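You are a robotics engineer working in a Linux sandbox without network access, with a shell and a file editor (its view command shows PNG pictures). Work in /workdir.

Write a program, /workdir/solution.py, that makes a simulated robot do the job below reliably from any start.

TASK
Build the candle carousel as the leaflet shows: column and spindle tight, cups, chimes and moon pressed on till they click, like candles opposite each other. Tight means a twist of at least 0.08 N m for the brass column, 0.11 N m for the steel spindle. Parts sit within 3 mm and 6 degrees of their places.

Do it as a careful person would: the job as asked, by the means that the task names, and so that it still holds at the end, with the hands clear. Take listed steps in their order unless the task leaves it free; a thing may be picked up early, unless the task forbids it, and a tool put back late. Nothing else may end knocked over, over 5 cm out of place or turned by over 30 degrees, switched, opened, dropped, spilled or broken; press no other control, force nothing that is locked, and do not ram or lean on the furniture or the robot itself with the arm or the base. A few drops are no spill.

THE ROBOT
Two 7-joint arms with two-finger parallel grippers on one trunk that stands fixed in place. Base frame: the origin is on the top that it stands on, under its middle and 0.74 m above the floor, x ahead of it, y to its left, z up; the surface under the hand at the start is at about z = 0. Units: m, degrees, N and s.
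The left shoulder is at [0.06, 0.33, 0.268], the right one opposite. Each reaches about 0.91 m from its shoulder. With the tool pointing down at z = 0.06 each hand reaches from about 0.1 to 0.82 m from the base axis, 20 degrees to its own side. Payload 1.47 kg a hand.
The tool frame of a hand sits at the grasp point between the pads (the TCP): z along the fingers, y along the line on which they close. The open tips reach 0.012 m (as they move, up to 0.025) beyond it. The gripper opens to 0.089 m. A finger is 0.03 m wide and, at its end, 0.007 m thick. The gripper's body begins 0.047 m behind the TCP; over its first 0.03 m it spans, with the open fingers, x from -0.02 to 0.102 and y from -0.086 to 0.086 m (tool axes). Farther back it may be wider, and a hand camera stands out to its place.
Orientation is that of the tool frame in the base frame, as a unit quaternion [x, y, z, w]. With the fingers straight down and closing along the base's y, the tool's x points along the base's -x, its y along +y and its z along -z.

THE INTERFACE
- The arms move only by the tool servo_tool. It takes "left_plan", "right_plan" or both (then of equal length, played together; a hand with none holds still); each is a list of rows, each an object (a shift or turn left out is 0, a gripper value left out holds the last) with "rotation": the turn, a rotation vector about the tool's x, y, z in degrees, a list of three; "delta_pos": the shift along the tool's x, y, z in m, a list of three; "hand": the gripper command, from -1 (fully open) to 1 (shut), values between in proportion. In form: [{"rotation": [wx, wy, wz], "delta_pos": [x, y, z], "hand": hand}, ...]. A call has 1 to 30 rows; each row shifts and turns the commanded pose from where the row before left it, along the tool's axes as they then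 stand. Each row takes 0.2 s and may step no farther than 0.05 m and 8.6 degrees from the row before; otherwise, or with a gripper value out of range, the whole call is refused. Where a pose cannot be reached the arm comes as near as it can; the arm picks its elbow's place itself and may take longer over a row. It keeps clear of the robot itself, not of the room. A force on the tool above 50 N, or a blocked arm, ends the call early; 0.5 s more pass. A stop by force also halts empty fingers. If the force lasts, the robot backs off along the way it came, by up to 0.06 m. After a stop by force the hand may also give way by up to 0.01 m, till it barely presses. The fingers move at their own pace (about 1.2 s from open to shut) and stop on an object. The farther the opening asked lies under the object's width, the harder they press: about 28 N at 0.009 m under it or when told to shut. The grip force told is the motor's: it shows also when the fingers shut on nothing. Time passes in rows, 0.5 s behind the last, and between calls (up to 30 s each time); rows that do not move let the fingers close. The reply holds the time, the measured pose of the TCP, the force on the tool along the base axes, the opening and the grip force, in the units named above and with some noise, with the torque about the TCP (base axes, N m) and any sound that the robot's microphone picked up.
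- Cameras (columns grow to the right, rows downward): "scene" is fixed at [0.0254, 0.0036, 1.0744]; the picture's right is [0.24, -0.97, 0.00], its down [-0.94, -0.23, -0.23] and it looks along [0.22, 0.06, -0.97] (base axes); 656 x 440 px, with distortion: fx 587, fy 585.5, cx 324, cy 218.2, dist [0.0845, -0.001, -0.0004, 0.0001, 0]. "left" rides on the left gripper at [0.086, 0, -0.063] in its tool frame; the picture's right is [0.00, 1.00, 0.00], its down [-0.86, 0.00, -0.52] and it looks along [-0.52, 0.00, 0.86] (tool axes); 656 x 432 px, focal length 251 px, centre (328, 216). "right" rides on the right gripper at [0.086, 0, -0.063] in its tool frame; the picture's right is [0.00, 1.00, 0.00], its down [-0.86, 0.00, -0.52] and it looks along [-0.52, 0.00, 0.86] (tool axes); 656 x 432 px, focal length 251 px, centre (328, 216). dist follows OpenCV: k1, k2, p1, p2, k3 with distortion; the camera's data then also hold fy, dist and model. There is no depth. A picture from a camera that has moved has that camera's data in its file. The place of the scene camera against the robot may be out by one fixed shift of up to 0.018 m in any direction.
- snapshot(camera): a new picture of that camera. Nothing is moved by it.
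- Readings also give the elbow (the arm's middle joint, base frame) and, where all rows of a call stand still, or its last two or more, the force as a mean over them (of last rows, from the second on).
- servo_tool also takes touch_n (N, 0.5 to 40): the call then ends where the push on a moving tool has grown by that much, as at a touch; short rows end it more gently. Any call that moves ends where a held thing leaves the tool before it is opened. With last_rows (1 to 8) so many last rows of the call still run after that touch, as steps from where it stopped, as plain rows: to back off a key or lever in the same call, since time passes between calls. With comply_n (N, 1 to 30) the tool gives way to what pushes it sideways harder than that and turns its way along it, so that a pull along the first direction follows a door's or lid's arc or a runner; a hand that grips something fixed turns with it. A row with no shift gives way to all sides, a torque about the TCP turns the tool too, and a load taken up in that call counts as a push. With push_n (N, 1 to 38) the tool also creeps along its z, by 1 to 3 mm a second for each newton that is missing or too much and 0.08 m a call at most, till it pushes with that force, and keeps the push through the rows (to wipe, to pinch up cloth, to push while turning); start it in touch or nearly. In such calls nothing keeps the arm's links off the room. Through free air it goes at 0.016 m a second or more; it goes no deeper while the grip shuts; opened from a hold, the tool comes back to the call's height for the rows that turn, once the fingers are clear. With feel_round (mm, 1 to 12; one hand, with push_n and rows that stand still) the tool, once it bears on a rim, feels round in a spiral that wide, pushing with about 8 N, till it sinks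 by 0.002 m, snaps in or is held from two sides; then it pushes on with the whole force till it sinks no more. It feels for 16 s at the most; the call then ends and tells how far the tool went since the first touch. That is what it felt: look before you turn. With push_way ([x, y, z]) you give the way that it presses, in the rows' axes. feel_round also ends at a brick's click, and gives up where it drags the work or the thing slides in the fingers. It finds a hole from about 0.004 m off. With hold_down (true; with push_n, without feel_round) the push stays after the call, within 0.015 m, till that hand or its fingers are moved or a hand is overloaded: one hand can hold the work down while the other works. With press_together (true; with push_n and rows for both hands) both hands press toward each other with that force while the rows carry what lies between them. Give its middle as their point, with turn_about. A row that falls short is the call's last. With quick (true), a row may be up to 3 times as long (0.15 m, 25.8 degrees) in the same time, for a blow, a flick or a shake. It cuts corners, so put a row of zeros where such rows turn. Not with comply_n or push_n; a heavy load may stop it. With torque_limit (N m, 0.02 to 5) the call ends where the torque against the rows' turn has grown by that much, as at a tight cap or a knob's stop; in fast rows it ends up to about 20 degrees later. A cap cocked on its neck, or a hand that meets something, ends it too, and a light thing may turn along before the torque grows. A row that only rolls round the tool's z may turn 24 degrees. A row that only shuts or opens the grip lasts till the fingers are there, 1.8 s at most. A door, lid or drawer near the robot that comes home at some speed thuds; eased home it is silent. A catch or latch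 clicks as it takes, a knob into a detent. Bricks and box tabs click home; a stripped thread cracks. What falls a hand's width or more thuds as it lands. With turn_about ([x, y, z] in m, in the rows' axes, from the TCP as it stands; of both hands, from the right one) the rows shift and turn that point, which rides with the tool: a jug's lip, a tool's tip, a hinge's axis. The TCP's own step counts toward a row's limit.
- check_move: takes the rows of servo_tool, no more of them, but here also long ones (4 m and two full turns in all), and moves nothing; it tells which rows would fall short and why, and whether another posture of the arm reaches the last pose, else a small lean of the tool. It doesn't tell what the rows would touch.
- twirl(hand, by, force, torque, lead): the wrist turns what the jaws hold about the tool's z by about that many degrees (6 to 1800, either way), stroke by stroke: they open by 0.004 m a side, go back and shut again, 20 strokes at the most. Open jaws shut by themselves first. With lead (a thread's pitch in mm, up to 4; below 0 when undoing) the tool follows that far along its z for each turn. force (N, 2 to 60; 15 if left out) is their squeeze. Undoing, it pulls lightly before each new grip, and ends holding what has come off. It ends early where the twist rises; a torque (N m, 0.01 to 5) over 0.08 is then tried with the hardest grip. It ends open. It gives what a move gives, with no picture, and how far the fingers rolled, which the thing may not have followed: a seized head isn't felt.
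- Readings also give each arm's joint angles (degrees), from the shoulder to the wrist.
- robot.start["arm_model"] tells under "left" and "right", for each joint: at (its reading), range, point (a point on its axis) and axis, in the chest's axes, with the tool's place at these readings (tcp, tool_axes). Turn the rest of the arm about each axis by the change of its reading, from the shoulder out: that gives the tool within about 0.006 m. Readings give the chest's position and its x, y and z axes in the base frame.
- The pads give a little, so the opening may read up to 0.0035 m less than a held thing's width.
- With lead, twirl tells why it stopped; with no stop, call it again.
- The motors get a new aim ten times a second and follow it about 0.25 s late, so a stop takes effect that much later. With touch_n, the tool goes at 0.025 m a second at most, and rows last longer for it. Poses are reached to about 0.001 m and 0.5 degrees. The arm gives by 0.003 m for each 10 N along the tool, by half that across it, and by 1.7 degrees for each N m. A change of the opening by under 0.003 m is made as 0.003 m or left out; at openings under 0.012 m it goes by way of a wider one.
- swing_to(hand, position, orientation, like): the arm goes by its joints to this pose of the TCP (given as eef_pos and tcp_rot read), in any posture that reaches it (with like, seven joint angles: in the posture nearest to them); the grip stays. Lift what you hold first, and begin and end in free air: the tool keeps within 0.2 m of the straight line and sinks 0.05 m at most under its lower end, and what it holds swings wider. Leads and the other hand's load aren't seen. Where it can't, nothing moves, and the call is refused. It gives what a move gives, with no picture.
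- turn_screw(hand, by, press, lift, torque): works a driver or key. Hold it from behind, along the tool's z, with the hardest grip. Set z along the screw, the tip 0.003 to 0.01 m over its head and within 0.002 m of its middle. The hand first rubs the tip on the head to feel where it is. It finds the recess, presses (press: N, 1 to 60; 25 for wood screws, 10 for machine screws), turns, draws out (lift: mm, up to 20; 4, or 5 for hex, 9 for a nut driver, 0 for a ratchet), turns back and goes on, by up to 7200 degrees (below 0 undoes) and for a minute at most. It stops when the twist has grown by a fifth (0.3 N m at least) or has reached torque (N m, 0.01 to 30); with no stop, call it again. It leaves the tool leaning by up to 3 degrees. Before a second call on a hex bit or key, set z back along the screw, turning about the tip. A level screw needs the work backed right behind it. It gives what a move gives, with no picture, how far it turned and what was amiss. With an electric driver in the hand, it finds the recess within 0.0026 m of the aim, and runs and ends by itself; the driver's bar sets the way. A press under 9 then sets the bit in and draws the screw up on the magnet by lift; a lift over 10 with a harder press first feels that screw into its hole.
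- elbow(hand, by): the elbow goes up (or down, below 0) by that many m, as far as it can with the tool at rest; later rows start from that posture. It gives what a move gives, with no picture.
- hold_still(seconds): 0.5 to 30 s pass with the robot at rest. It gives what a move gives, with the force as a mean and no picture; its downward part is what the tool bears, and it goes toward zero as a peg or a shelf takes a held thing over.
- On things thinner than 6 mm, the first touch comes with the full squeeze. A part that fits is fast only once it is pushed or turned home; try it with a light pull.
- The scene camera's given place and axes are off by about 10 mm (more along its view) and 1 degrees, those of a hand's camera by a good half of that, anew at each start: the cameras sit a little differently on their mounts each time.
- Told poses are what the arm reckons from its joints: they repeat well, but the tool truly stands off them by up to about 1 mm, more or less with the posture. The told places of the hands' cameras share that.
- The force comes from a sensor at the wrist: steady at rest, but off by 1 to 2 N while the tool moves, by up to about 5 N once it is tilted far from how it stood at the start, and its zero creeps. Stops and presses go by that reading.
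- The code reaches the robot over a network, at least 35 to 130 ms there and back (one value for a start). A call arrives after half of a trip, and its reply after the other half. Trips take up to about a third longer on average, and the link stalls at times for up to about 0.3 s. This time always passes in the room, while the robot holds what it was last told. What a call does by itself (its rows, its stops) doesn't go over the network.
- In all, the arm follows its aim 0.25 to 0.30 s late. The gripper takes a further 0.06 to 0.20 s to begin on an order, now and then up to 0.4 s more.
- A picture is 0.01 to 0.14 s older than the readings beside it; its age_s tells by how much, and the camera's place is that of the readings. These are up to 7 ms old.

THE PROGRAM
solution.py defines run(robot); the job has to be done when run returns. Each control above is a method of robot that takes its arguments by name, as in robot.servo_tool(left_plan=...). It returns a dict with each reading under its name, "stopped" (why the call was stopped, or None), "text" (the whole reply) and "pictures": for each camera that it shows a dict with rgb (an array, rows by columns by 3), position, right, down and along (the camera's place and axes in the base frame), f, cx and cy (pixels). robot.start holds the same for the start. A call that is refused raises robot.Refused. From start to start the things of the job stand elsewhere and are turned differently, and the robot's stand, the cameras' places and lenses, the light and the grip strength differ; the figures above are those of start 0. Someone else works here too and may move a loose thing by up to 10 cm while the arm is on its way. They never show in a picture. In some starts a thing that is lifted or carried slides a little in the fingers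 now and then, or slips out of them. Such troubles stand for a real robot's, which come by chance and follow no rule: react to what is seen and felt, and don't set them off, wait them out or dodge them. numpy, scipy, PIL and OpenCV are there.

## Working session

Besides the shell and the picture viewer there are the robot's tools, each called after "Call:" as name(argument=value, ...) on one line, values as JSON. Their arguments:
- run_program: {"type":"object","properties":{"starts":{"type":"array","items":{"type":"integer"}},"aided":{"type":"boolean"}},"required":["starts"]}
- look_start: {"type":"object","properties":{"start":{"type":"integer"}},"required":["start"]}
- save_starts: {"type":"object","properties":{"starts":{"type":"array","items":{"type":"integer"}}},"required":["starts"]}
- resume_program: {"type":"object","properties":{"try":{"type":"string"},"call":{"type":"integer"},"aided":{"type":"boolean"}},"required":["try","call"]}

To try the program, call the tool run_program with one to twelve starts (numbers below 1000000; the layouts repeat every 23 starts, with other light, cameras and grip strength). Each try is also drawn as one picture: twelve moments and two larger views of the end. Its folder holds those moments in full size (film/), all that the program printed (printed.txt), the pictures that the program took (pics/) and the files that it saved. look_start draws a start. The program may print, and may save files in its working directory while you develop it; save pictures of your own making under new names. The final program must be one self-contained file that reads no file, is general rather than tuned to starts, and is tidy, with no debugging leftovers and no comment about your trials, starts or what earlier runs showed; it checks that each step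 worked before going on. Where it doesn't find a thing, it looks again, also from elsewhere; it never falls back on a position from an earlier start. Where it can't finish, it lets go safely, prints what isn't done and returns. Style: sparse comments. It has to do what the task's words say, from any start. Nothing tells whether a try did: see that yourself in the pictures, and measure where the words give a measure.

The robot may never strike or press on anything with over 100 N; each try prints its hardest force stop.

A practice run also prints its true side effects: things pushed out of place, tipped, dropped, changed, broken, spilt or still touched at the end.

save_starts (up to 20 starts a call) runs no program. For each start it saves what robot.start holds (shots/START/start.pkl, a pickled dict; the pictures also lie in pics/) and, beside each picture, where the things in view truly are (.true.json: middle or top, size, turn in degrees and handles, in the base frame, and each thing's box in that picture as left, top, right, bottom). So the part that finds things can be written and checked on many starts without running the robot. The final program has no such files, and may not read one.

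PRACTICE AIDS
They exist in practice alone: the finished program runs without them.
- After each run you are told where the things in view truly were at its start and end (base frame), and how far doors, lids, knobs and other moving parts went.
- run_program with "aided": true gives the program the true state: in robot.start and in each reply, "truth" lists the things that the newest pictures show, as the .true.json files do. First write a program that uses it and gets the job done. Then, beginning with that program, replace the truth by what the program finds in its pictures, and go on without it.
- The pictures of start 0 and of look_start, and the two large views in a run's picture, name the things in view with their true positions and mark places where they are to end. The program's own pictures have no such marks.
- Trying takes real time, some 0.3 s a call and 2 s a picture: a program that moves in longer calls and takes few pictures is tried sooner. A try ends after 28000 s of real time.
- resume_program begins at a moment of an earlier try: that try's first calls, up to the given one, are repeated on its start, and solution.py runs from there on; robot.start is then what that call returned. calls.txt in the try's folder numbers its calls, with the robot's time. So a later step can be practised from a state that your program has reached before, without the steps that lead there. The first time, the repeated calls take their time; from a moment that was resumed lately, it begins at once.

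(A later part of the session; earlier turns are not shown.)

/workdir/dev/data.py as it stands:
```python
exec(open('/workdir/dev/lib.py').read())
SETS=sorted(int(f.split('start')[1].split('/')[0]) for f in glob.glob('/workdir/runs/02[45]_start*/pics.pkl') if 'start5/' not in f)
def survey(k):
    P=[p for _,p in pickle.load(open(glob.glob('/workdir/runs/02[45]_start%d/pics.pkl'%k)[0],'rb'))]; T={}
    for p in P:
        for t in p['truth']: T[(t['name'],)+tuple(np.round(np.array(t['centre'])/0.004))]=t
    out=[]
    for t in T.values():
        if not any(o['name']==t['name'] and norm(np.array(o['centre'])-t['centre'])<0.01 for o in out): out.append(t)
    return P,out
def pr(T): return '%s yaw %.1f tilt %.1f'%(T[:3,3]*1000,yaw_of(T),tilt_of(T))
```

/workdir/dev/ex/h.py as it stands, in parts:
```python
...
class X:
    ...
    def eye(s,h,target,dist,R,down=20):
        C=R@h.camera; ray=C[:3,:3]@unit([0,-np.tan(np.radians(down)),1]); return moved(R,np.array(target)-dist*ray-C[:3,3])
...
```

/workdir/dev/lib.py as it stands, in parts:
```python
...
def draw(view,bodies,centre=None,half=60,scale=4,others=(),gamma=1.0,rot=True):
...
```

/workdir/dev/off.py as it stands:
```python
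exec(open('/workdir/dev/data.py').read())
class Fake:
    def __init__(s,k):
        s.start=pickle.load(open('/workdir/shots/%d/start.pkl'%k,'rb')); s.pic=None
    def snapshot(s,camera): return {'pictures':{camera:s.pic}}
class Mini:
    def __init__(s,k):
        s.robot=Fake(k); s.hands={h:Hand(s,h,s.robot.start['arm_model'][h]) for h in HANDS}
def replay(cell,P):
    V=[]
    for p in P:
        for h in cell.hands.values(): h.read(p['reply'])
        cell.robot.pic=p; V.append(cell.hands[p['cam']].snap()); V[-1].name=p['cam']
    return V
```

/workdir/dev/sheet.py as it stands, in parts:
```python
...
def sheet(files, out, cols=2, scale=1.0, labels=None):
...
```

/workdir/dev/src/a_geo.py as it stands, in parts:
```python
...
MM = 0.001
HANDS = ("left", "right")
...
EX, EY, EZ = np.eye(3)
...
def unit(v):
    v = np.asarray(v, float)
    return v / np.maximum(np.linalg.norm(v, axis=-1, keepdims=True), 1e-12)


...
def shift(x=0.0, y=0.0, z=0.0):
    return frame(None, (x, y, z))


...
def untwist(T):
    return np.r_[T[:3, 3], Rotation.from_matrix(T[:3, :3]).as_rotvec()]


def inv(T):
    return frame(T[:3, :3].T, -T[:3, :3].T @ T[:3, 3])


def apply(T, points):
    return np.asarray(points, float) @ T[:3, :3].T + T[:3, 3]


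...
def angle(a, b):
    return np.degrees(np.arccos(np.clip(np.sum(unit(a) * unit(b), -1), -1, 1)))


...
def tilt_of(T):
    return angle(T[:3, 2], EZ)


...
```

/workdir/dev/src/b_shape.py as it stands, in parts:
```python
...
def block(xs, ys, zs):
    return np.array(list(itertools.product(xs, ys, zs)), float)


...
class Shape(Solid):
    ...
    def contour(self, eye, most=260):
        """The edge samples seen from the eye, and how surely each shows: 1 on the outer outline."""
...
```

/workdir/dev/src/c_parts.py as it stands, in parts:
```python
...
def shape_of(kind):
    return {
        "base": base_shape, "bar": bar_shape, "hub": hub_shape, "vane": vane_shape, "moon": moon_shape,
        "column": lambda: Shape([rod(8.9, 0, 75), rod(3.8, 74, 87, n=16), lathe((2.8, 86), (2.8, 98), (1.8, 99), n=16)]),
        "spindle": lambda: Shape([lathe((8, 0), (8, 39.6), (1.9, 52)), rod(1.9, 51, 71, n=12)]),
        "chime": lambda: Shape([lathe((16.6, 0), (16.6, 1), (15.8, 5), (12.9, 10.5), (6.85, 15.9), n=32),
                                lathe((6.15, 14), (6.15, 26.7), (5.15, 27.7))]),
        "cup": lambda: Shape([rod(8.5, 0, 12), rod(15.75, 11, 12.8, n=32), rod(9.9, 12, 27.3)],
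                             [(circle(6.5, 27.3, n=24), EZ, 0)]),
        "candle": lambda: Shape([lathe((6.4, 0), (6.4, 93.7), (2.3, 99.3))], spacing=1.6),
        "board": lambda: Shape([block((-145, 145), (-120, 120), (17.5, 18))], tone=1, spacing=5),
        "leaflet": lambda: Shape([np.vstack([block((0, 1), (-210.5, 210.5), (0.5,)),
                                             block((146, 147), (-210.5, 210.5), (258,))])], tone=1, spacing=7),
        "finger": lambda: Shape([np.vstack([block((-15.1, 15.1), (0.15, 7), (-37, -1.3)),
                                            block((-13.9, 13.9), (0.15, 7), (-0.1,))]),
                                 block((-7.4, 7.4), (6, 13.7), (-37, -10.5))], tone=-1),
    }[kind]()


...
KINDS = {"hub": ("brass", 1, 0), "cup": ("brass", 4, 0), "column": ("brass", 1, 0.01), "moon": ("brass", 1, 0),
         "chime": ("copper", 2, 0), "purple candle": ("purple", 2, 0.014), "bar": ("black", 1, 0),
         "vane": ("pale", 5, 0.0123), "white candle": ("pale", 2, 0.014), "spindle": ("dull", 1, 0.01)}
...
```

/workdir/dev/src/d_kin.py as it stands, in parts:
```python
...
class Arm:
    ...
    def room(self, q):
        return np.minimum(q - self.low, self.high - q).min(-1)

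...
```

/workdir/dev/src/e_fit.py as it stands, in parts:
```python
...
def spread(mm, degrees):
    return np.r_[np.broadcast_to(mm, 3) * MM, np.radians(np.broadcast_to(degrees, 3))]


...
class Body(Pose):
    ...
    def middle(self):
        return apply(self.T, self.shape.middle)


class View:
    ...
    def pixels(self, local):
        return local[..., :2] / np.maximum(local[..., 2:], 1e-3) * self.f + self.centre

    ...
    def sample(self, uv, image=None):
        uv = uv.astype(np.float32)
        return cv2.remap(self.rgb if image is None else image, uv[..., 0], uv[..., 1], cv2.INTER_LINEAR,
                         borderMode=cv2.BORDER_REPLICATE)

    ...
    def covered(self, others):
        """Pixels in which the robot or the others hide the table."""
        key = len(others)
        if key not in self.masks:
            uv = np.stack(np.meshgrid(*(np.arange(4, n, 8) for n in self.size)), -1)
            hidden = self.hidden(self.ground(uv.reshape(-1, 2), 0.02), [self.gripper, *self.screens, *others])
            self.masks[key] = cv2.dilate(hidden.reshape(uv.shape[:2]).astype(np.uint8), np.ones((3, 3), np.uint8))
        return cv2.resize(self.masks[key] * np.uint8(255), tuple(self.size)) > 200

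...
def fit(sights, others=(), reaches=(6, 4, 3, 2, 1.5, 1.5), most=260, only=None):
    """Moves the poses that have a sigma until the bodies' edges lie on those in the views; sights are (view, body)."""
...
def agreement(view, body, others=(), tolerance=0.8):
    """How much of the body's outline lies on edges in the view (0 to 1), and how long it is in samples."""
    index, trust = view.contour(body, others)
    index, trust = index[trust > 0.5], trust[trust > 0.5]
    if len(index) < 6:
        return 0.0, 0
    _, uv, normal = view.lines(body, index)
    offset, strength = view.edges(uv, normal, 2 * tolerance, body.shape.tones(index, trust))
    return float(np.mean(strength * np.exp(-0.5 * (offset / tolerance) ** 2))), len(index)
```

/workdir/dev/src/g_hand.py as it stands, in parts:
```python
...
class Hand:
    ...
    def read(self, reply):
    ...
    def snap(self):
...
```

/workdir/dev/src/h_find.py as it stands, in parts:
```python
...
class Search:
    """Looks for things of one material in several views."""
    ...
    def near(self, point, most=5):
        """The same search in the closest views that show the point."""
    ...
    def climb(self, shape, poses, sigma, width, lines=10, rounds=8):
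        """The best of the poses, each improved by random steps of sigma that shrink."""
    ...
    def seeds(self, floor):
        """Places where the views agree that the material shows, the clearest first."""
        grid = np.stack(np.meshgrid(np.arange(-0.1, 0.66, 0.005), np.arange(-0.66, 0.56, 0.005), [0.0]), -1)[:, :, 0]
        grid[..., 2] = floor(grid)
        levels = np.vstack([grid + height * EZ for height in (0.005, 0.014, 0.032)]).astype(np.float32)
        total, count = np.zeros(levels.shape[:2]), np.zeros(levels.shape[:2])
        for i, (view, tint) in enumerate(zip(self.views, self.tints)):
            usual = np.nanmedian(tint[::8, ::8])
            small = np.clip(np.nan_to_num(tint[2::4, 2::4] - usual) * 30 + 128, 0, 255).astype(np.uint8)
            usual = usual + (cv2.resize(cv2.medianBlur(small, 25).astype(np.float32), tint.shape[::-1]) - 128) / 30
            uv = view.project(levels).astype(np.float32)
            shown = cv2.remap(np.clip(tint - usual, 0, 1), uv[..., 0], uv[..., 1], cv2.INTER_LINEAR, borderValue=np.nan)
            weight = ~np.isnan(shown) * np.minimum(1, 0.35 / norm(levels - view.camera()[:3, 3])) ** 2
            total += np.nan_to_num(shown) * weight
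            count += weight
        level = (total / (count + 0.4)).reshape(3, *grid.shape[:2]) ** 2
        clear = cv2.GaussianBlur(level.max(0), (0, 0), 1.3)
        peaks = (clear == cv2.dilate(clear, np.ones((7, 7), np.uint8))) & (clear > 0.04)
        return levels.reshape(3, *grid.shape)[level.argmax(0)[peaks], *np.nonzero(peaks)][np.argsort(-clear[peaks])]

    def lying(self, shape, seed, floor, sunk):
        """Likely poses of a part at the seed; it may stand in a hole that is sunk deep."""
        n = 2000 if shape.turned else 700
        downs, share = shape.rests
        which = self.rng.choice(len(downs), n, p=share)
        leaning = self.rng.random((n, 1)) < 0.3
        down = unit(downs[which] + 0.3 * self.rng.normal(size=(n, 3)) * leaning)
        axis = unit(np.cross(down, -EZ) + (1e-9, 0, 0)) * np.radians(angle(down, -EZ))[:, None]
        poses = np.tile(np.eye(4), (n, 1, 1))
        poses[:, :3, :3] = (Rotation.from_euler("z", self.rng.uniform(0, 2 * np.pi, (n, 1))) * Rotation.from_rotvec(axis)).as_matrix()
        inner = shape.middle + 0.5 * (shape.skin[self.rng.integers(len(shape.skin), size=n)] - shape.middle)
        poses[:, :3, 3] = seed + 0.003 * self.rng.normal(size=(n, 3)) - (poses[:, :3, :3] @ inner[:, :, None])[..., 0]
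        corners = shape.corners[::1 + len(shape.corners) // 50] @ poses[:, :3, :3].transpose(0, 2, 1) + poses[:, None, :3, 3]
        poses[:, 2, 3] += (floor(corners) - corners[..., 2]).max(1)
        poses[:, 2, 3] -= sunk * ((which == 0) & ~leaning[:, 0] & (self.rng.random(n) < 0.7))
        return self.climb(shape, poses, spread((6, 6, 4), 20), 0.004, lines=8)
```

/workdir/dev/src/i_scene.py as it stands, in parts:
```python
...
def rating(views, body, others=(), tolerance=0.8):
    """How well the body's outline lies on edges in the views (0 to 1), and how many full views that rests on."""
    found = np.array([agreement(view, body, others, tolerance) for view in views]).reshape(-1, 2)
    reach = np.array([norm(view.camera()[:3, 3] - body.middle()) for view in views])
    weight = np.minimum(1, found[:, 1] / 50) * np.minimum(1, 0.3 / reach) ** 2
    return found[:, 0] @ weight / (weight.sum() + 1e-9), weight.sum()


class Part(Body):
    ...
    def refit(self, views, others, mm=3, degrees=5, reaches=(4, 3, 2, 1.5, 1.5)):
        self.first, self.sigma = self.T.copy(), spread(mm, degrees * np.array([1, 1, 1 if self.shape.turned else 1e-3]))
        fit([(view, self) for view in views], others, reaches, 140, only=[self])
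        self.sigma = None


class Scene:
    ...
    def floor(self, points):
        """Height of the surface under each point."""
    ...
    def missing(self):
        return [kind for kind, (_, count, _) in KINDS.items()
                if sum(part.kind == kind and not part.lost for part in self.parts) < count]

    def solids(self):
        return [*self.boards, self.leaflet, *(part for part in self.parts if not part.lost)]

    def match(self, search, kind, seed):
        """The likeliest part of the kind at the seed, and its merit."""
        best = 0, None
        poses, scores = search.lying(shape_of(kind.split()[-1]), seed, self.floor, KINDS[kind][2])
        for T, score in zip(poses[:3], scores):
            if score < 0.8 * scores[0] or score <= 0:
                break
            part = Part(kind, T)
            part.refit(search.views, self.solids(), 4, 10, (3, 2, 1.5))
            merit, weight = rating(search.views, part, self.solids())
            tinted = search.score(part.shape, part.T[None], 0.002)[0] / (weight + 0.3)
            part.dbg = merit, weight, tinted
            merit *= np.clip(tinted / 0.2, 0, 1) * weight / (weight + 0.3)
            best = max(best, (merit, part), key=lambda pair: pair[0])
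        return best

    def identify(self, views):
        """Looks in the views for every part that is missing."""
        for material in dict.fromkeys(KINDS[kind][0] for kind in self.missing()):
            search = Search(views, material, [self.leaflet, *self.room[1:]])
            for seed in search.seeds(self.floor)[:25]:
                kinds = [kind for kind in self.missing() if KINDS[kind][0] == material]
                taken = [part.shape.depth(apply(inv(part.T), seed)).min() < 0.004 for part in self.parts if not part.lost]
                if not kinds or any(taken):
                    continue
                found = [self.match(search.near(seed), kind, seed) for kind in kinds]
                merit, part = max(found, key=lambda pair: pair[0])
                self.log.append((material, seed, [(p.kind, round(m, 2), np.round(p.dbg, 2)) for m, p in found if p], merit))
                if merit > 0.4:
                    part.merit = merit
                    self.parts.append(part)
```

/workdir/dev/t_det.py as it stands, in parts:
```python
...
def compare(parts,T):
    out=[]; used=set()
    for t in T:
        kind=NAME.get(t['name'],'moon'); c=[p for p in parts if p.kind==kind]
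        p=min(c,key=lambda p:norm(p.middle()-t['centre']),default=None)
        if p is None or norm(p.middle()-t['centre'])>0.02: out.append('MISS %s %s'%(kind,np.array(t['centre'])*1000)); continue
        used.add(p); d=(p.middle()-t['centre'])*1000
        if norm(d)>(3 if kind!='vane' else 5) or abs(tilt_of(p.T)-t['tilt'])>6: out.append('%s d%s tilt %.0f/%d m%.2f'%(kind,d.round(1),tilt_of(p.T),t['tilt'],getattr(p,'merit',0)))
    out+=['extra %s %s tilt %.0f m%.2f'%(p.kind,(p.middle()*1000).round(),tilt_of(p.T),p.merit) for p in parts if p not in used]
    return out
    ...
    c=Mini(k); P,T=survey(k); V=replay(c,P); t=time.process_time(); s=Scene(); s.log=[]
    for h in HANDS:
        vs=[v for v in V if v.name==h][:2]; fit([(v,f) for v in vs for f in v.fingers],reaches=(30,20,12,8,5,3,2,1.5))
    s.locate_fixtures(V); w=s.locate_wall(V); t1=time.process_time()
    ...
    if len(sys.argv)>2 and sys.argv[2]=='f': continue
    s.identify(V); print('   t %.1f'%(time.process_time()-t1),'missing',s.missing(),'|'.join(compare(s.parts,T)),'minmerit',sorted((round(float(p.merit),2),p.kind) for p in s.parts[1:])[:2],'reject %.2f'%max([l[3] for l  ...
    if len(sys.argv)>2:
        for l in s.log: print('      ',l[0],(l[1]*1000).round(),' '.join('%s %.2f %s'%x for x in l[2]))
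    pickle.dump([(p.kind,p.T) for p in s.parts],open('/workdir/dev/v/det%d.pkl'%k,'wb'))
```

View /workdir/dev/v/a.png

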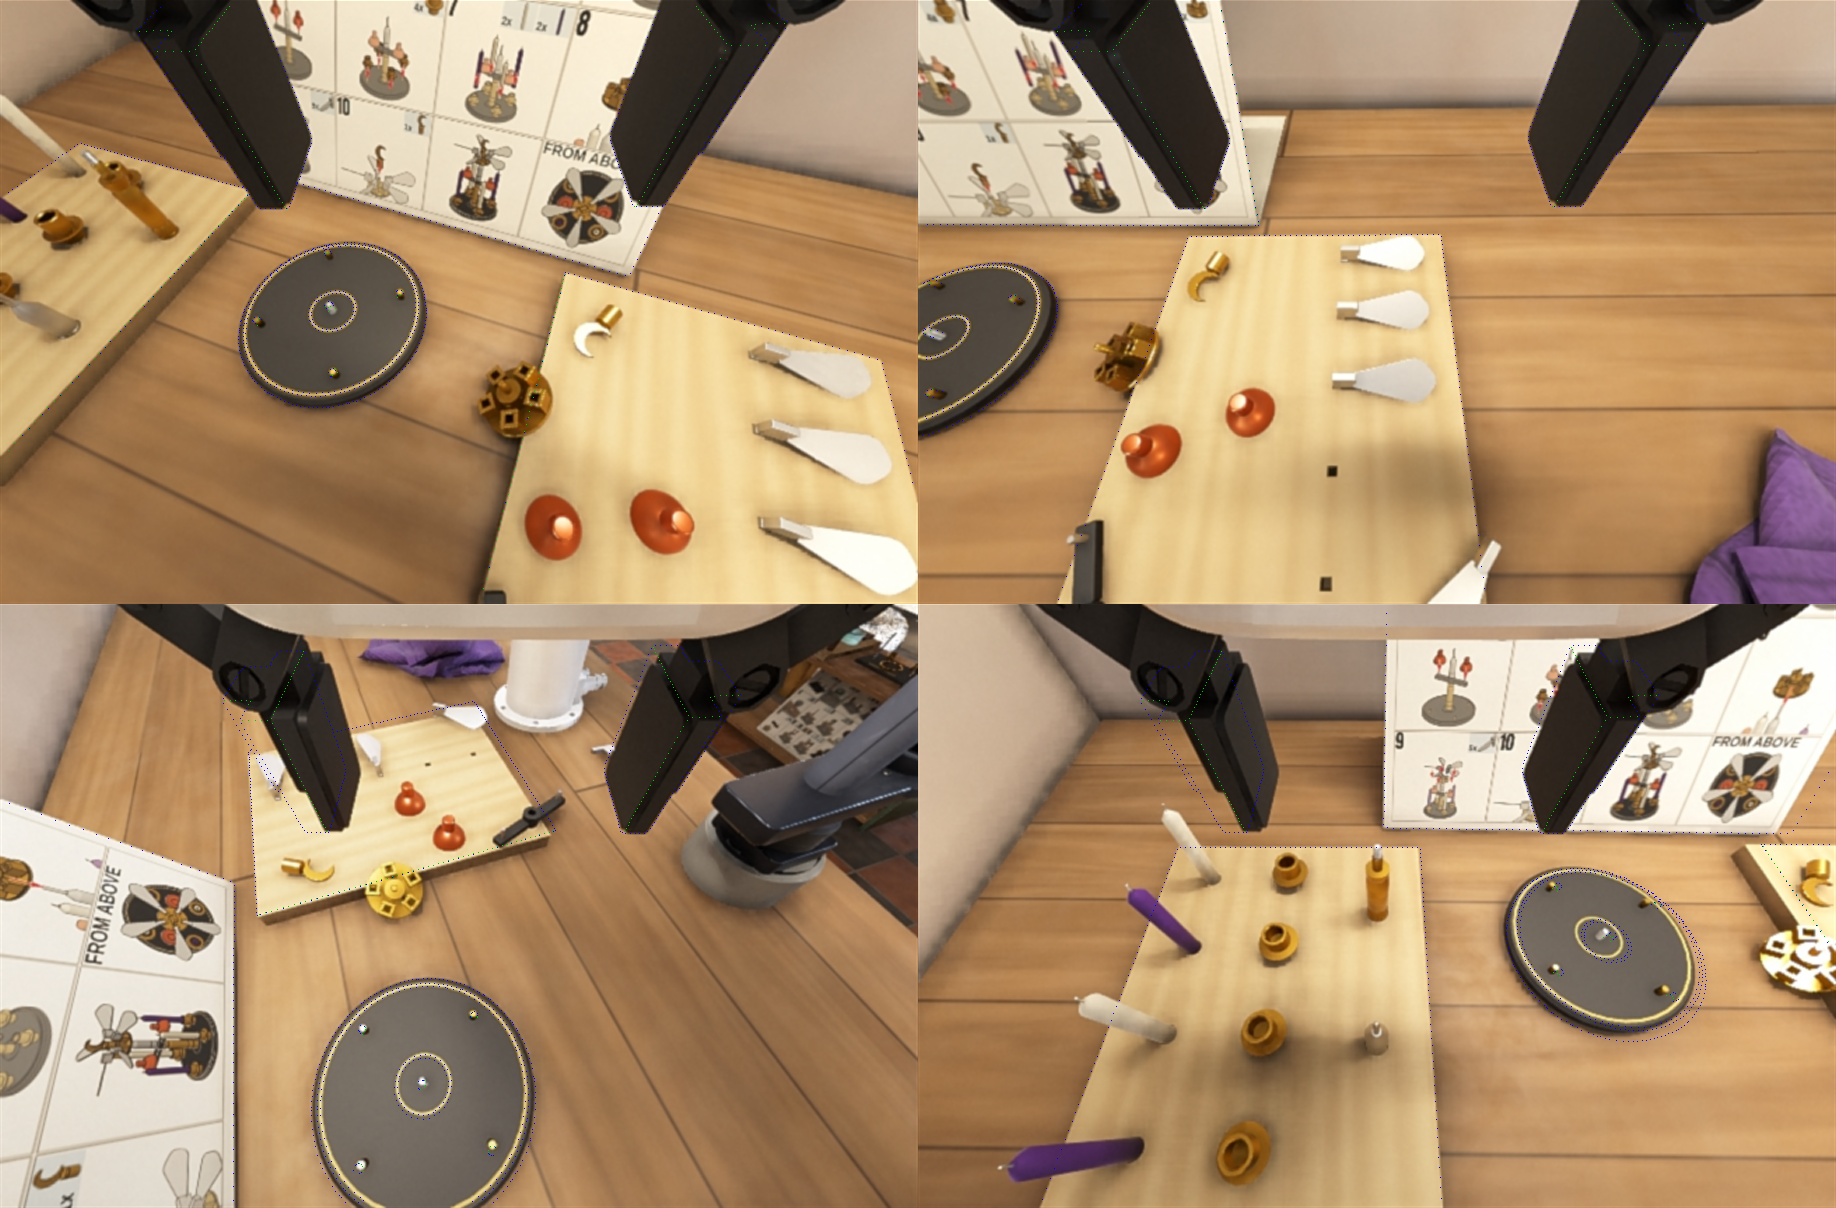

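```bash
cd /workdir && python3 - <<'E'
p='/workdir/dev/src/g_hand.py'; s=open(p).read()
s+='''
    def calibrate(self):
        """Finds where the camera sits on the hand from the look of the fingers."""
        view, tries = self.snap(), []
        for guess in [(0, 0, 0), *itertools.product((-5, 5), (-5, 5), (-10, 10))]:
            self.mount.T = shift(*np.array(guess) * MM)
            fit([(view, finger) for finger in view.fingers], reaches=(20, 12, 8, 5, 3, 2, 1.5), most=120, only=[self.mount])
            tries.append((min(agreement(view, finger)[0] for finger in view.fingers), self.mount.T))
        merit, self.mount.T = max(tries, key=lambda pair: pair[0])
        return merit
'''
open(p,'w').write(s)
E
cat > dev/t_c.py <<'E'
exec(open('/workdir/dev/off.py').read())
out=[]
for k in range(23):
    c=Mini(k); r=c.robot.start; t=time.time()
    for h in c.hands.values(): h.read(r)
    for h in c.hands.values():
        c.robot.pic=r['pictures'][h.name]; m=h.calibrate(); out.append('%d%s %.2f %s'%(k,h.name[0],m,(untwist(h.mount.T)[:3]*1000).round().astype(int)))
print(' | '.join(out),time.time()-t)
E
python3 dev/t_c.py
```

```text
0l 0.68 [7 0 5] | 0r 0.55 [-4 -2 -8] | 1l 0.72 [ 1 -1  9] | 1r 0.64 [ 1 -1 -2] | 2l 0.69 [-1  1  2] | 2r 0.54 [-5  4  4] | 3l 0.62 [-4  4  7] | 3r 0.65 [-4  3  0] | 4l 0.74 [ 5  0 10] | 4r 0.66 [1 5 2] | 5l 0.64 [-1  6  2] | 5r 0.69 [ 0 -2 -7] | 6l 0.65 [0 4 4] | 6r 0.67 [  1  -3 -12] | 7l 0.64 [ 0 -2  4] | 7r 0.68 [ 1  1 -8] | 8l 0.66 [3 3 6] | 8r 0.67 [-1  2  2] | 9l 0.66 [-4  2 -7] | 9r 0.79 [ 1 -2  5] | 10l 0.66 [-2  5  2] | 10r 0.73 [ 3 -1 -6] | 11l 0.69 [-2  1  1] | 11r 0.63 [ 4  5 -3] | 12l 0.62 [ 2 -7  4] | 12r 0.73 [-2 -2  3] | 13l 0.82 [-1 -3 10] | 13r 0.83 [-4 -1 11] | 14l 0.78 [-1 -4  7] | 14r 0.71 [-3 -1  4] | 15l 0.21 [ 2  9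 12] | 15r 0.67 [-5  1 -3] | 16l 0.64 [  7   0 -12] | 16r 0.44 [0 1 8] | 17l 0.70 [-3 -4 -7] | 17r 0.66 [ 1  6 -4] | 18l 0.71 [  2  -9 -12] | 18r 0.68 [-4  4  4] | 19l 0.65 [2 0 0] | 19r 0.67 [ 2  7 12] | 20l 0.71 [1 0 3] | 20r 0.40 [-5  4  8] | 21l 0.66 [-1  2 -8] | 21r 0.65 [3 7 9] | 22l 0.68 [-2  0  2] | 22r 0.65 [1 8 1] 0.4585871696472168
```

```bash
cd /workdir && cat > dev/t_c.py <<'E'
exec(open('/workdir/dev/off.py').read())
ims=[]
for k,n in ((15,'left'),(16,'right'),(20,'right'),(2,'right')):
    c=Mini(k); r=c.robot.start; t=time.time()
    for h in c.hands.values(): h.read(r)
    h=c.hands[n]; c.robot.pic=r['pictures'][h.name]; m=h.calibrate(); v=h.snap()
    ims.append(draw(v,v.fingers,centre=(328,330),half=(328,102),scale=2.1,gamma=0.6))
sheet(ims,'/workdir/dev/v/a.png',cols=1)
E
python3 dev/t_c.py
```

```text
(no output)
```

View /workdir/dev/v/a.png

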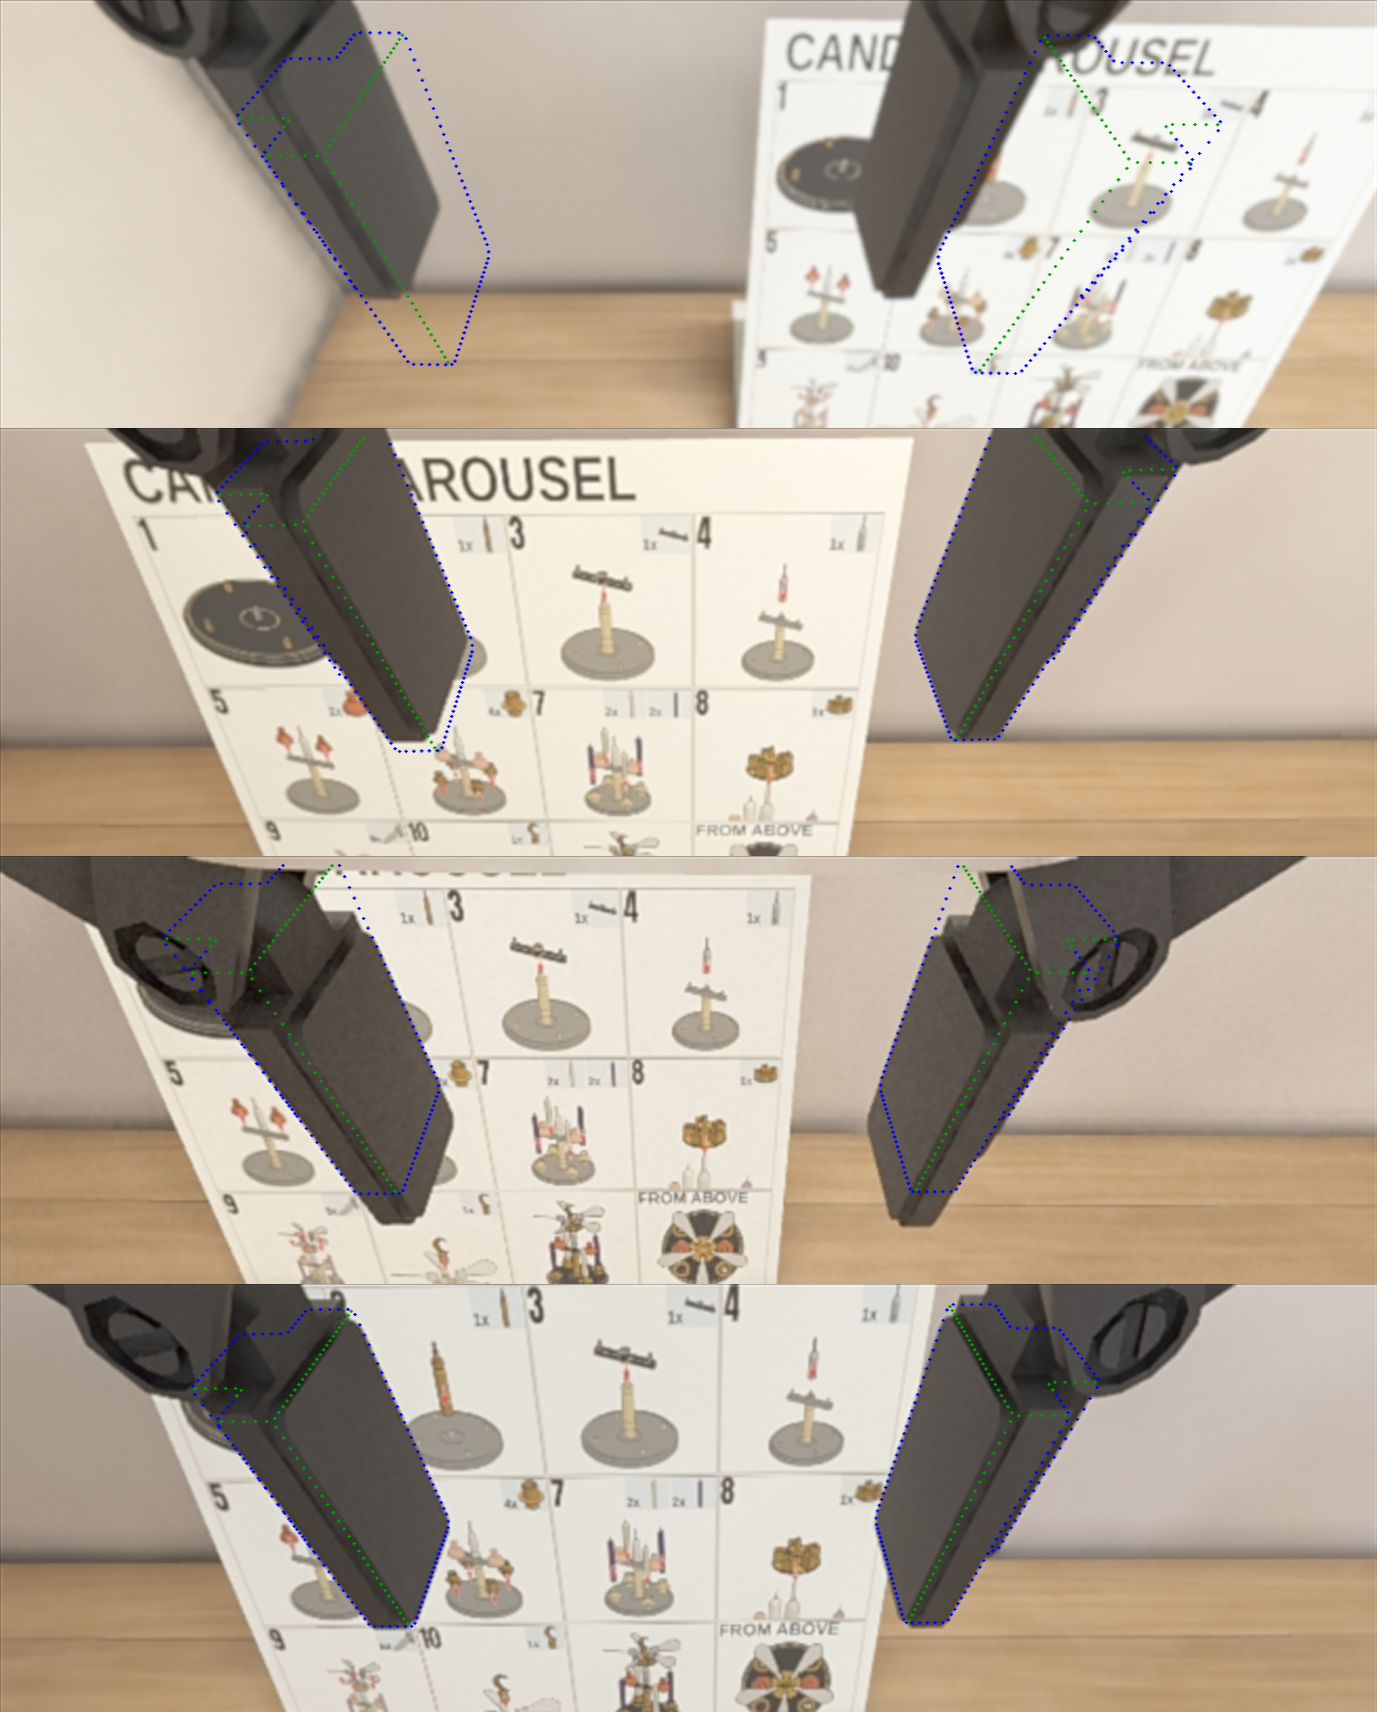

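```bash
cd /workdir && python3 - <<'E'
p='/workdir/dev/src/g_hand.py'; s=open(p).read()
s=s[:s.index("    def calibrate")]+'''    def calibrate(self, view):
        """Finds where the camera sits on the hand from the dark outline of the fingers."""
        lines = []
        for finger in view.fingers:
            index, trust = view.contour(finger, most=140)
            lines.append(view.lines(finger, index[(trust == 1) & (finger.shape.at[index, 2] > -0.025)]))
        local, _, normal = map(np.vstack, zip(*lines))
        guesses = np.array(list(itertools.product(np.arange(-0.022, 0.023, 0.002), repeat=3)))
        uv, light = view.pixels(local - guesses[:, None]), np.log(view.rgb.mean(2) + 8)
        contrast = np.clip(view.sample(uv + 4 * normal, light) - view.sample(uv - 4 * normal, light), 0, 0.7)
        self.mount.T = self.mount.T @ shift(*guesses[contrast.mean(1).argmax()])
        fit([(view, finger) for finger in view.fingers], reaches=(6, 4, 3, 2, 1.5), only=[self.mount])
        return min(agreement(view, finger)[0] for finger in view.fingers)
'''
open(p,'w').write(s)
p='/workdir/dev/src/c_parts.py'; s=open(p).read()
s=s.replace("block((-15.1, 15.1), (0.15, 7), (-37, -1.3))","block((-15.1, 15.1), (0.15, 7), (-37, -1.3))")
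open(p,'w').write(s)
E
cat > dev/t_c.py <<'E'
exec(open('/workdir/dev/off.py').read())
out=[]
for k in range(23):
    c=Mini(k); r=c.robot.start; t=time.time()
    for h in c.hands.values(): h.read(r)
    for h in c.hands.values():
        c.robot.pic=r['pictures'][h.name]; m=h.calibrate(h.snap()); out.append('%d%s %.2f %s'%(k,h.name[0],m,(untwist(h.mount.T)[:3]*1000).round().astype(int)))
print(' | '.join(out),time.time()-t)
E
python3 dev/t_c.py
```

```text
0l 0.68 [7 0 5] | 0r 0.55 [-4 -2 -8] | 1l 0.72 [ 1 -1 10] | 1r 0.66 [ 1 -1 -2] | 2l 0.69 [-1  1  2] | 2r 0.68 [-6  4  4] | 3l 0.66 [-3  4  7] | 3r 0.65 [-4  3  0] | 4l 0.81 [ 6  0 11] | 4r 0.66 [1 5 2] | 5l 0.65 [-2  6  2] | 5r 0.69 [ 0 -2 -7] | 6l 0.62 [-1  4  5] | 6r 0.69 [  1  -3 -12] | 7l 0.67 [ 0 -2  5] | 7r 0.68 [ 1  1 -8] | 8l 0.66 [3 3 6] | 8r 0.68 [-1  2  2] | 9l 0.66 [-4  2 -7] | 9r 0.79 [ 1 -2  5] | 10l 0.66 [-2  5  2] | 10r 0.73 [ 3 -1 -6] | 11l 0.70 [-2  1  1] | 11r 0.64 [ 6  5 -3] | 12l 0.76 [ 2 -7  3] | 12r 0.73 [-2 -3  3] | 13l 0.82 [-1 -3 10] | 13r 0.84 [-4 -1 11] | 14l 0.77 [-2 -4  8] | 14r 0.69 [-4  0  4] | 15l 0.67 [-9 -6  2] | 15r 0.66 [-4  0 -2] | 16l 0.65 [  7  -1 -12] | 16r 0.75 [0 0 9] | 17l 0.71 [-3 -4 -7] | 17r 0.67 [ 1  5 -4] | 18l 0.71 [  2  -9 -12] | 18r 0.70 [-4  4  4] | 19l 0.54 [ 1 -1  1] | 19r 0.65 [ 2  7 13] | 20l 0.71 [ 1 -1  3] | 20r 0.70 [-5  8  1] | 21l 0.53 [-2  1 -6] | 21r 0.65 [3 7 9] | 22l 0.67 [-3  0  2] | 22r 0.68 [1 8 1] 0.20163679122924805
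```

```bash
cd /workdir && python3 - <<'E'
p='/workdir/dev/src/e_fit.py'; s=open(p).read()
s=s.replace("uv.reshape(-1, 2), 0.02)","uv.reshape(-1, 2), 0.002)")
s=s.replace('''    return float(np.mean(strength * np.exp(-0.5 * (offset / tolerance) ** 2))), len(index)''',
'''    rare = np.exp(8 * (normal @ normal.T - 1)).sum(1) ** -0.7
    return float(np.average(strength * np.exp(-0.5 * (offset / tolerance) ** 2), weights=rare)), len(index)''')
open(p,'w').write(s)
p='/workdir/dev/src/h_find.py'; s=open(p).read()
s=s.replace("            usual = np.nanmedian(tint[::8, ::8])\n","            if np.isnan(tint[::8, ::8]).all():\n                continue\n            usual = np.nanmedian(tint[::8, ::8])\n")
s=s[:s.index("    def lying")]+'''    def lying(self, shape, seed, floor, sunk):
        """Likely poses of a part at the seed: upright, perhaps in a hole so deep, in other rests, and leaning."""
        downs, share = shape.rests
        n, found = 900 if shape.turned else 300, []
        for upright, scatter, depth, keep in [(1, 0, sunk, 1), (1, 0, 0, 1), (0, 0, 0, 2), (0, 0.35, 0, 1)][not sunk:]:
            which = np.zeros(n // 2, int) if upright else self.rng.choice(len(downs), n, p=share)
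            down = unit(downs[which] + scatter * self.rng.normal(size=(len(which), 3)))
            tilts = Rotation.from_rotvec(unit(np.cross(down, -EZ) + (1e-9, 0, 0)) * np.radians(angle(down, -EZ))[:, None])
            poses = np.tile(np.eye(4), (len(down), 1, 1))
            poses[:, :3, :3] = (Rotation.from_euler("z", self.rng.uniform(0, 7, (len(down), 1))) * tilts).as_matrix()
            inner = (shape.middle + shape.skin[self.rng.integers(len(shape.skin), size=len(down))]) / 2
            poses[:, :3, 3] = seed + 0.004 * self.rng.normal(size=(len(down), 3)) - (poses[:, :3, :3] @ inner[:, :, None])[..., 0]
            poses[:, 2, 3] -= hovering(shape, poses, floor) + depth
            sigma = spread((6, 6, 4), 20) if scatter else spread((6, 6, 0), (0, 0, 20) if upright else (6, 6, 20))
            poses, scores = self.climb(shape, poses, sigma, 0.004, lines=3 * keep, rounds=7)
            found += zip(scores[:keep], poses)
        return [T for score, T in found if score > max(0, 0.7 * max(score for score, _ in found))]

    def parted(self, body, others):
        """The share of the body's outline along which the material ends."""
        shares = []
        for i, view in enumerate(self.views):
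            index, trust = view.contour(body, others, 140)
            if (trust == 1).sum() > 5:
                local, _, normal = view.lines(body, index[trust == 1])
                across = np.c_[normal, np.zeros(len(normal))] * 0.002
                inside, outside = self.sample(i, np.stack([local - across, local + across]))
                shares += list(np.clip((inside - outside) / 0.4, 0, 1)[np.isfinite(inside - outside)])
        return np.sum(shares) / (len(shares) + 10)


def hovering(shape, poses, floor):
    """How high the shape is above what lies under it."""
    corners = shape.skin[::1 + len(shape.skin) // 80] @ poses[:, :3, :3].transpose(0, 2, 1) + poses[:, None, :3, 3]
    return (corners[..., 2] - floor(corners)).min(1)
'''
open(p,'w').write(s)
p='/workdir/dev/src/i_scene.py'; s=open(p).read()
s=s[:s.index("    def match")]+'''    def match(self, search, kind, seed):
        """The likeliest part of the kind at the seed, and its merit."""
        best, shape, sunk, others = (0, None), shape_of(kind.split()[-1]), KINDS[kind][2], self.solids()
        for T in search.lying(shape, seed, self.floor, sunk):
            part = Part(kind, T)
            part.refit(search.views, others, (4, 4, 1.5), 6, (4, 2.5, 1.5))
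            merit, weight = rating(search.views, part, others)
            gap, upright = hovering(shape, part.T[None], self.floor)[0], tilt_of(part.T) < 8
            gap = min(abs(gap), abs(gap + sunk)) if upright else abs(gap)
            parted = search.parted(part, others)
            part.dbg = merit, weight, parted, gap * 1000, tilt_of(part.T)
            merit *= min(1, parted / 0.65) * weight / (weight + 0.2)
            merit += 0.02 * upright - min(0.1, 20 * max(0, gap - 0.002))
            best = max(best, (merit, part), key=lambda pair: pair[0])
        return best

    def accept(self, part):
        if part.kind in self.missing() and not self.taken(part.middle(), 0):
            self.parts.append(part)

    def taken(self, point, margin):
        return any(part.shape.depth(apply(inv(part.T), point)).min() < margin for part in self.parts if not part.lost)

    def identify(self, views):
        """Looks in the views for every part that is missing."""
        for material in dict.fromkeys(KINDS[kind][0] for kind in self.missing()):
            search, doubtful = Search(views, material, [self.leaflet, *self.room[1:]]), []
            for seed in search.seeds(self.floor)[:25]:
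                kinds = [kind for kind in self.missing() if KINDS[kind][0] == material]
                if not kinds or self.taken(seed, 0.004):
                    continue
                found = [self.match(search.near(seed), kind, seed) for kind in kinds]
                merit, part = max(found, key=lambda pair: pair[0])
                self.log.append((material, seed, [(p.kind, round(m, 2), np.round(p.dbg, 2)) for m, p in found if p], merit))
                if part: part.merit = merit
                if merit > 0.58:
                    self.accept(part)
                elif merit > 0.38:
                    doubtful.append((merit, part))
            for _, part in sorted(doubtful, key=lambda pair: -pair[0]):
                self.accept(part)
'''
open(p,'w').write(s)
p='/workdir/dev/t_det.py'; s=open(p).read()
s=s.replace('''    for h in HANDS:
        vs=[v for v in V if v.name==h][:2]; fit([(v,f) for v in vs for f in v.fingers],reaches=(30,20,12,8,5,3,2,1.5))''','''    for h in HANDS: c.hands[h].calibrate([v for v in V if v.name==h][0])''')
s=s.replace("for p in parts if p not in used]","for p in parts if p not in used and not (p.kind in('moon','chime','column','spindle') and p.merit>0.6)]")
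s=s.replace("'reject %.2f'%max([l[3] for l in s.log if l[3]<=0.4],default=0)","'reject %.2f'%max([l[3] for l in s.log if l[3] not in [getattr(p,'merit',0) for p in s.parts]],default=0)")
s=s.replace("print('   t %.1f'","print(k,'t %.1f'").replace("if len(sys.argv)>2:\n        for l in s.log:","if len(sys.argv)>2:\n        for l in s.log:\n          if l[0] in sys.argv[2]:")
open(p,'w').write(s)
E
cat > dev/det.sh <<'E'
export OMP_NUM_THREADS=1 OPENBLAS_NUM_THREADS=1; cd /workdir
(python3 dev/t_det.py "SETS[:8]" > /tmp/a.txt 2>&1 & python3 dev/t_det.py "SETS[8:]" > /tmp/b.txt 2>&1; wait); cat /tmp/a.txt /tmp/b.txt | grep -v ratings | cut -c1-420
E
bash dev/det.sh;  cat /tmp/a.txt /tmp/b.txt | grep ratings | cut -c1-80 | sed -n '5p;11p'
```

```text
0 t 18.2 missing ['white candle'] MISS white candle [415. 416.  54.]|vane d[ 2.9  3.5 -4.7] tilt 36/90 m0.42|cup d[ 0.  -0.3 -4.2] tilt 176/0 m0.67|extra column [380. 261.  65.] tilt 1 m0.58|extra spindle [ 462. -308.   14.] tilt 63 m0.39 minmerit [(0.39, 'spindle'), (0.42, 'vane')] reject 0.35
1 t 15.6 missing ['white candle'] MISS white candle [319. 360.  54.]|MISS white candle [458. 365.  54.]|vane d[ 4.9  3.5 10.3] tilt 150/29 m0.66|vane d[-0.3 -1.5 -2.9] tilt 98/90 m0.44 minmerit [(0.44, 'vane'), (0.6, 'column')] reject 0.39
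2 t 11.0 missing ['white candle'] MISS white candle [314. 285.  54.]|MISS white candle [454. 292.  54.] minmerit [(0.67, 'spindle'), (0.72, 'cup')] reject 0.56
3 t 13.5 missing ['white candle', 'spindle'] MISS white candle [325. 366.  54.]|MISS white candle [465. 366.  54.]|vane d[-4.8 -3.4 10.7] tilt 153/29 m0.62 minmerit [(0.6, 'vane'), (0.61, 'column')] reject 0.35
4 t 17.2 missing [] MISS white candle [415. 416.  54.]|vane d[ 4.1 -5.  10. ] tilt 151/29 m0.61|column d[-0.1  0.3  7.2] tilt 1/0 m0.56|MISS spindle [270. 261.  44.]|purple candle d[ 0.  -1.1 13.7] tilt 0/0 m0.74|extra white candle [ -72. -530.   33.] tilt 57 m0.46|extra spindle [  14. -201.    8.] tilt 97 m0.39 minmerit [(0.39, 'spindle'), (0.46, 'white candle')] reject 0.84
6 t 13.7 missing ['vane'] vane d[ 4.2 15.4  2.6] tilt 107/90 m0.44|vane d[-3.6  4.8 15.5] tilt 147/27 m0.46|MISS vane [ 476. -323.   20.]|extra moon [ 509. -241.   25.] tilt 84 m0.53 minmerit [(0.44, 'vane'), (0.46, 'vane')] reject 0.48
7 t 13.3 missing ['moon'] MISS white candle [415. 416.  54.]|MISS vane [  64. -195.   10.]|vane d[-0.1  5.8 10.5] tilt 153/29 m0.50|column d[-0.4  0.2  7.4] tilt 0/0 m0.60|extra white candle [187. 448.  21.] tilt 85 m0.59|extra vane [ 368. -274.   18.] tilt 1 m0.51|extra spindle [270. 261.  42.] tilt 1 m0.45 minmerit [(0.45, 'spindle'), (0.47, 'vane')] reject 0.66
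10 t 12.1 missing ['white candle'] MISS white candle [320. 271.  54.]|MISS white candle [460. 271.  54.]|vane d[ 1.   3.  10.6] tilt 160/19 m0.61|vane d[-5.8 -0.1 10.8] tilt 153/29 m0.76 minmerit [(0.61, 'vane'), (0.7, 'vane')] reject 0.38
13 t 9.9 missing [] MISS white candle [325. 216.  54.]|MISS white candle [465. 216.  54.]|extra white candle [ -54. -325.    9.] tilt 97 m0.48|extra white candle [ -42. -321.   20.] tilt 108 m0.46 minmerit [(0.46, 'white candle'), (0.48, 'white candle')] reject 0.55
14 t 13.2 missing ['white candle'] MISS white candle [317. 278.  54.]|MISS white candle [457. 282.  54.]|vane d[ 8.1 -9.7 -0.5] tilt 94/90 m0.55|column d[-0.2 -0.3  7.7] tilt 0/0 m0.57 minmerit [(0.55, 'vane'), (0.57, 'column')] reject 0.39
16 t 14.4 missing ['white candle'] purple candle d[ 0.9 -1.3 12.5] tilt 2/0 m0.61|MISS white candle [267. 433.  54.]|purple candle d[ 0.4 -0.2 12.7] tilt 2/0 m0.68|MISS white candle [407. 434.  54.]|hub d[-0.1  1.3 -0.3] tilt 36/30 m0.58|vane d[ 8.   0.6 -0.5] tilt 5/90 m0.42|extra white candle [  87. -625.   28.] tilt 65 m0.41|extra spindle [335. 337.  49.] tilt 37 m0.53 minmerit [(0.41, 'white candle'), (0.42, 'van
17 t 13.4 missing ['hub', 'vane', 'white candle'] MISS white candle [325. 266.  54.]|bar d[-1.   8.5  3.1] tilt 38/0 m0.50|MISS hub [ 470. -222.   27.]|MISS vane [ 233. -393.   14.]|MISS vane [ 418. -423.   20.]|MISS vane [ 476. -423.   20.]|column d[ 0.1 -0.1  8. ] tilt 1/0 m0.60|MISS vane [ 104. -465.   10.]|extra vane [ 492. -359.    5.] tilt 6 m0.45 minmerit [(0.45, 'vane'), (0.5, 'bar')] reject 0.50
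19 t 14.1 missing ['white candle'] MISS white candle [324. 370.  54.]|MISS white candle [464. 367.  54.]|vane d[0.1 3.  4.5] tilt 151/16 m0.43|extra white candle [-75. 267.  48.] tilt 0 m0.39 minmerit [(0.39, 'white candle'), (0.43, 'vane')] reject 0.28
20 t 11.4 missing ['white candle'] MISS white candle [324. 211.  54.]|MISS white candle [464. 208.  54.]|vane d[-5.   3.4 10.5] tilt 154/27 m0.64|extra moon [ 489. -327.   29.] tilt 77 m0.45 minmerit [(0.45, 'moon'), (0.64, 'vane')] reject 0.73
22 t 13.7 missing ['white candle'] MISS white candle [325. 366.  54.]|MISS white candle [465. 366.  54.]|extra spindle [ 189. -128.    8.] tilt 96 m0.41 minmerit [(0.41, 'spindle'), (0.61, 'column')] reject 0.38
4 base [-0.07 -0.02] yaw -0.4 ratings [0.88 0.9  0.88 0.87] wall 658 (0.60) t 1.
16 base [-0.32 -0.03] yaw 0.0 ratings [0.89 0.83 0.86 0.87] wall 648 (0.43) t 1.
```

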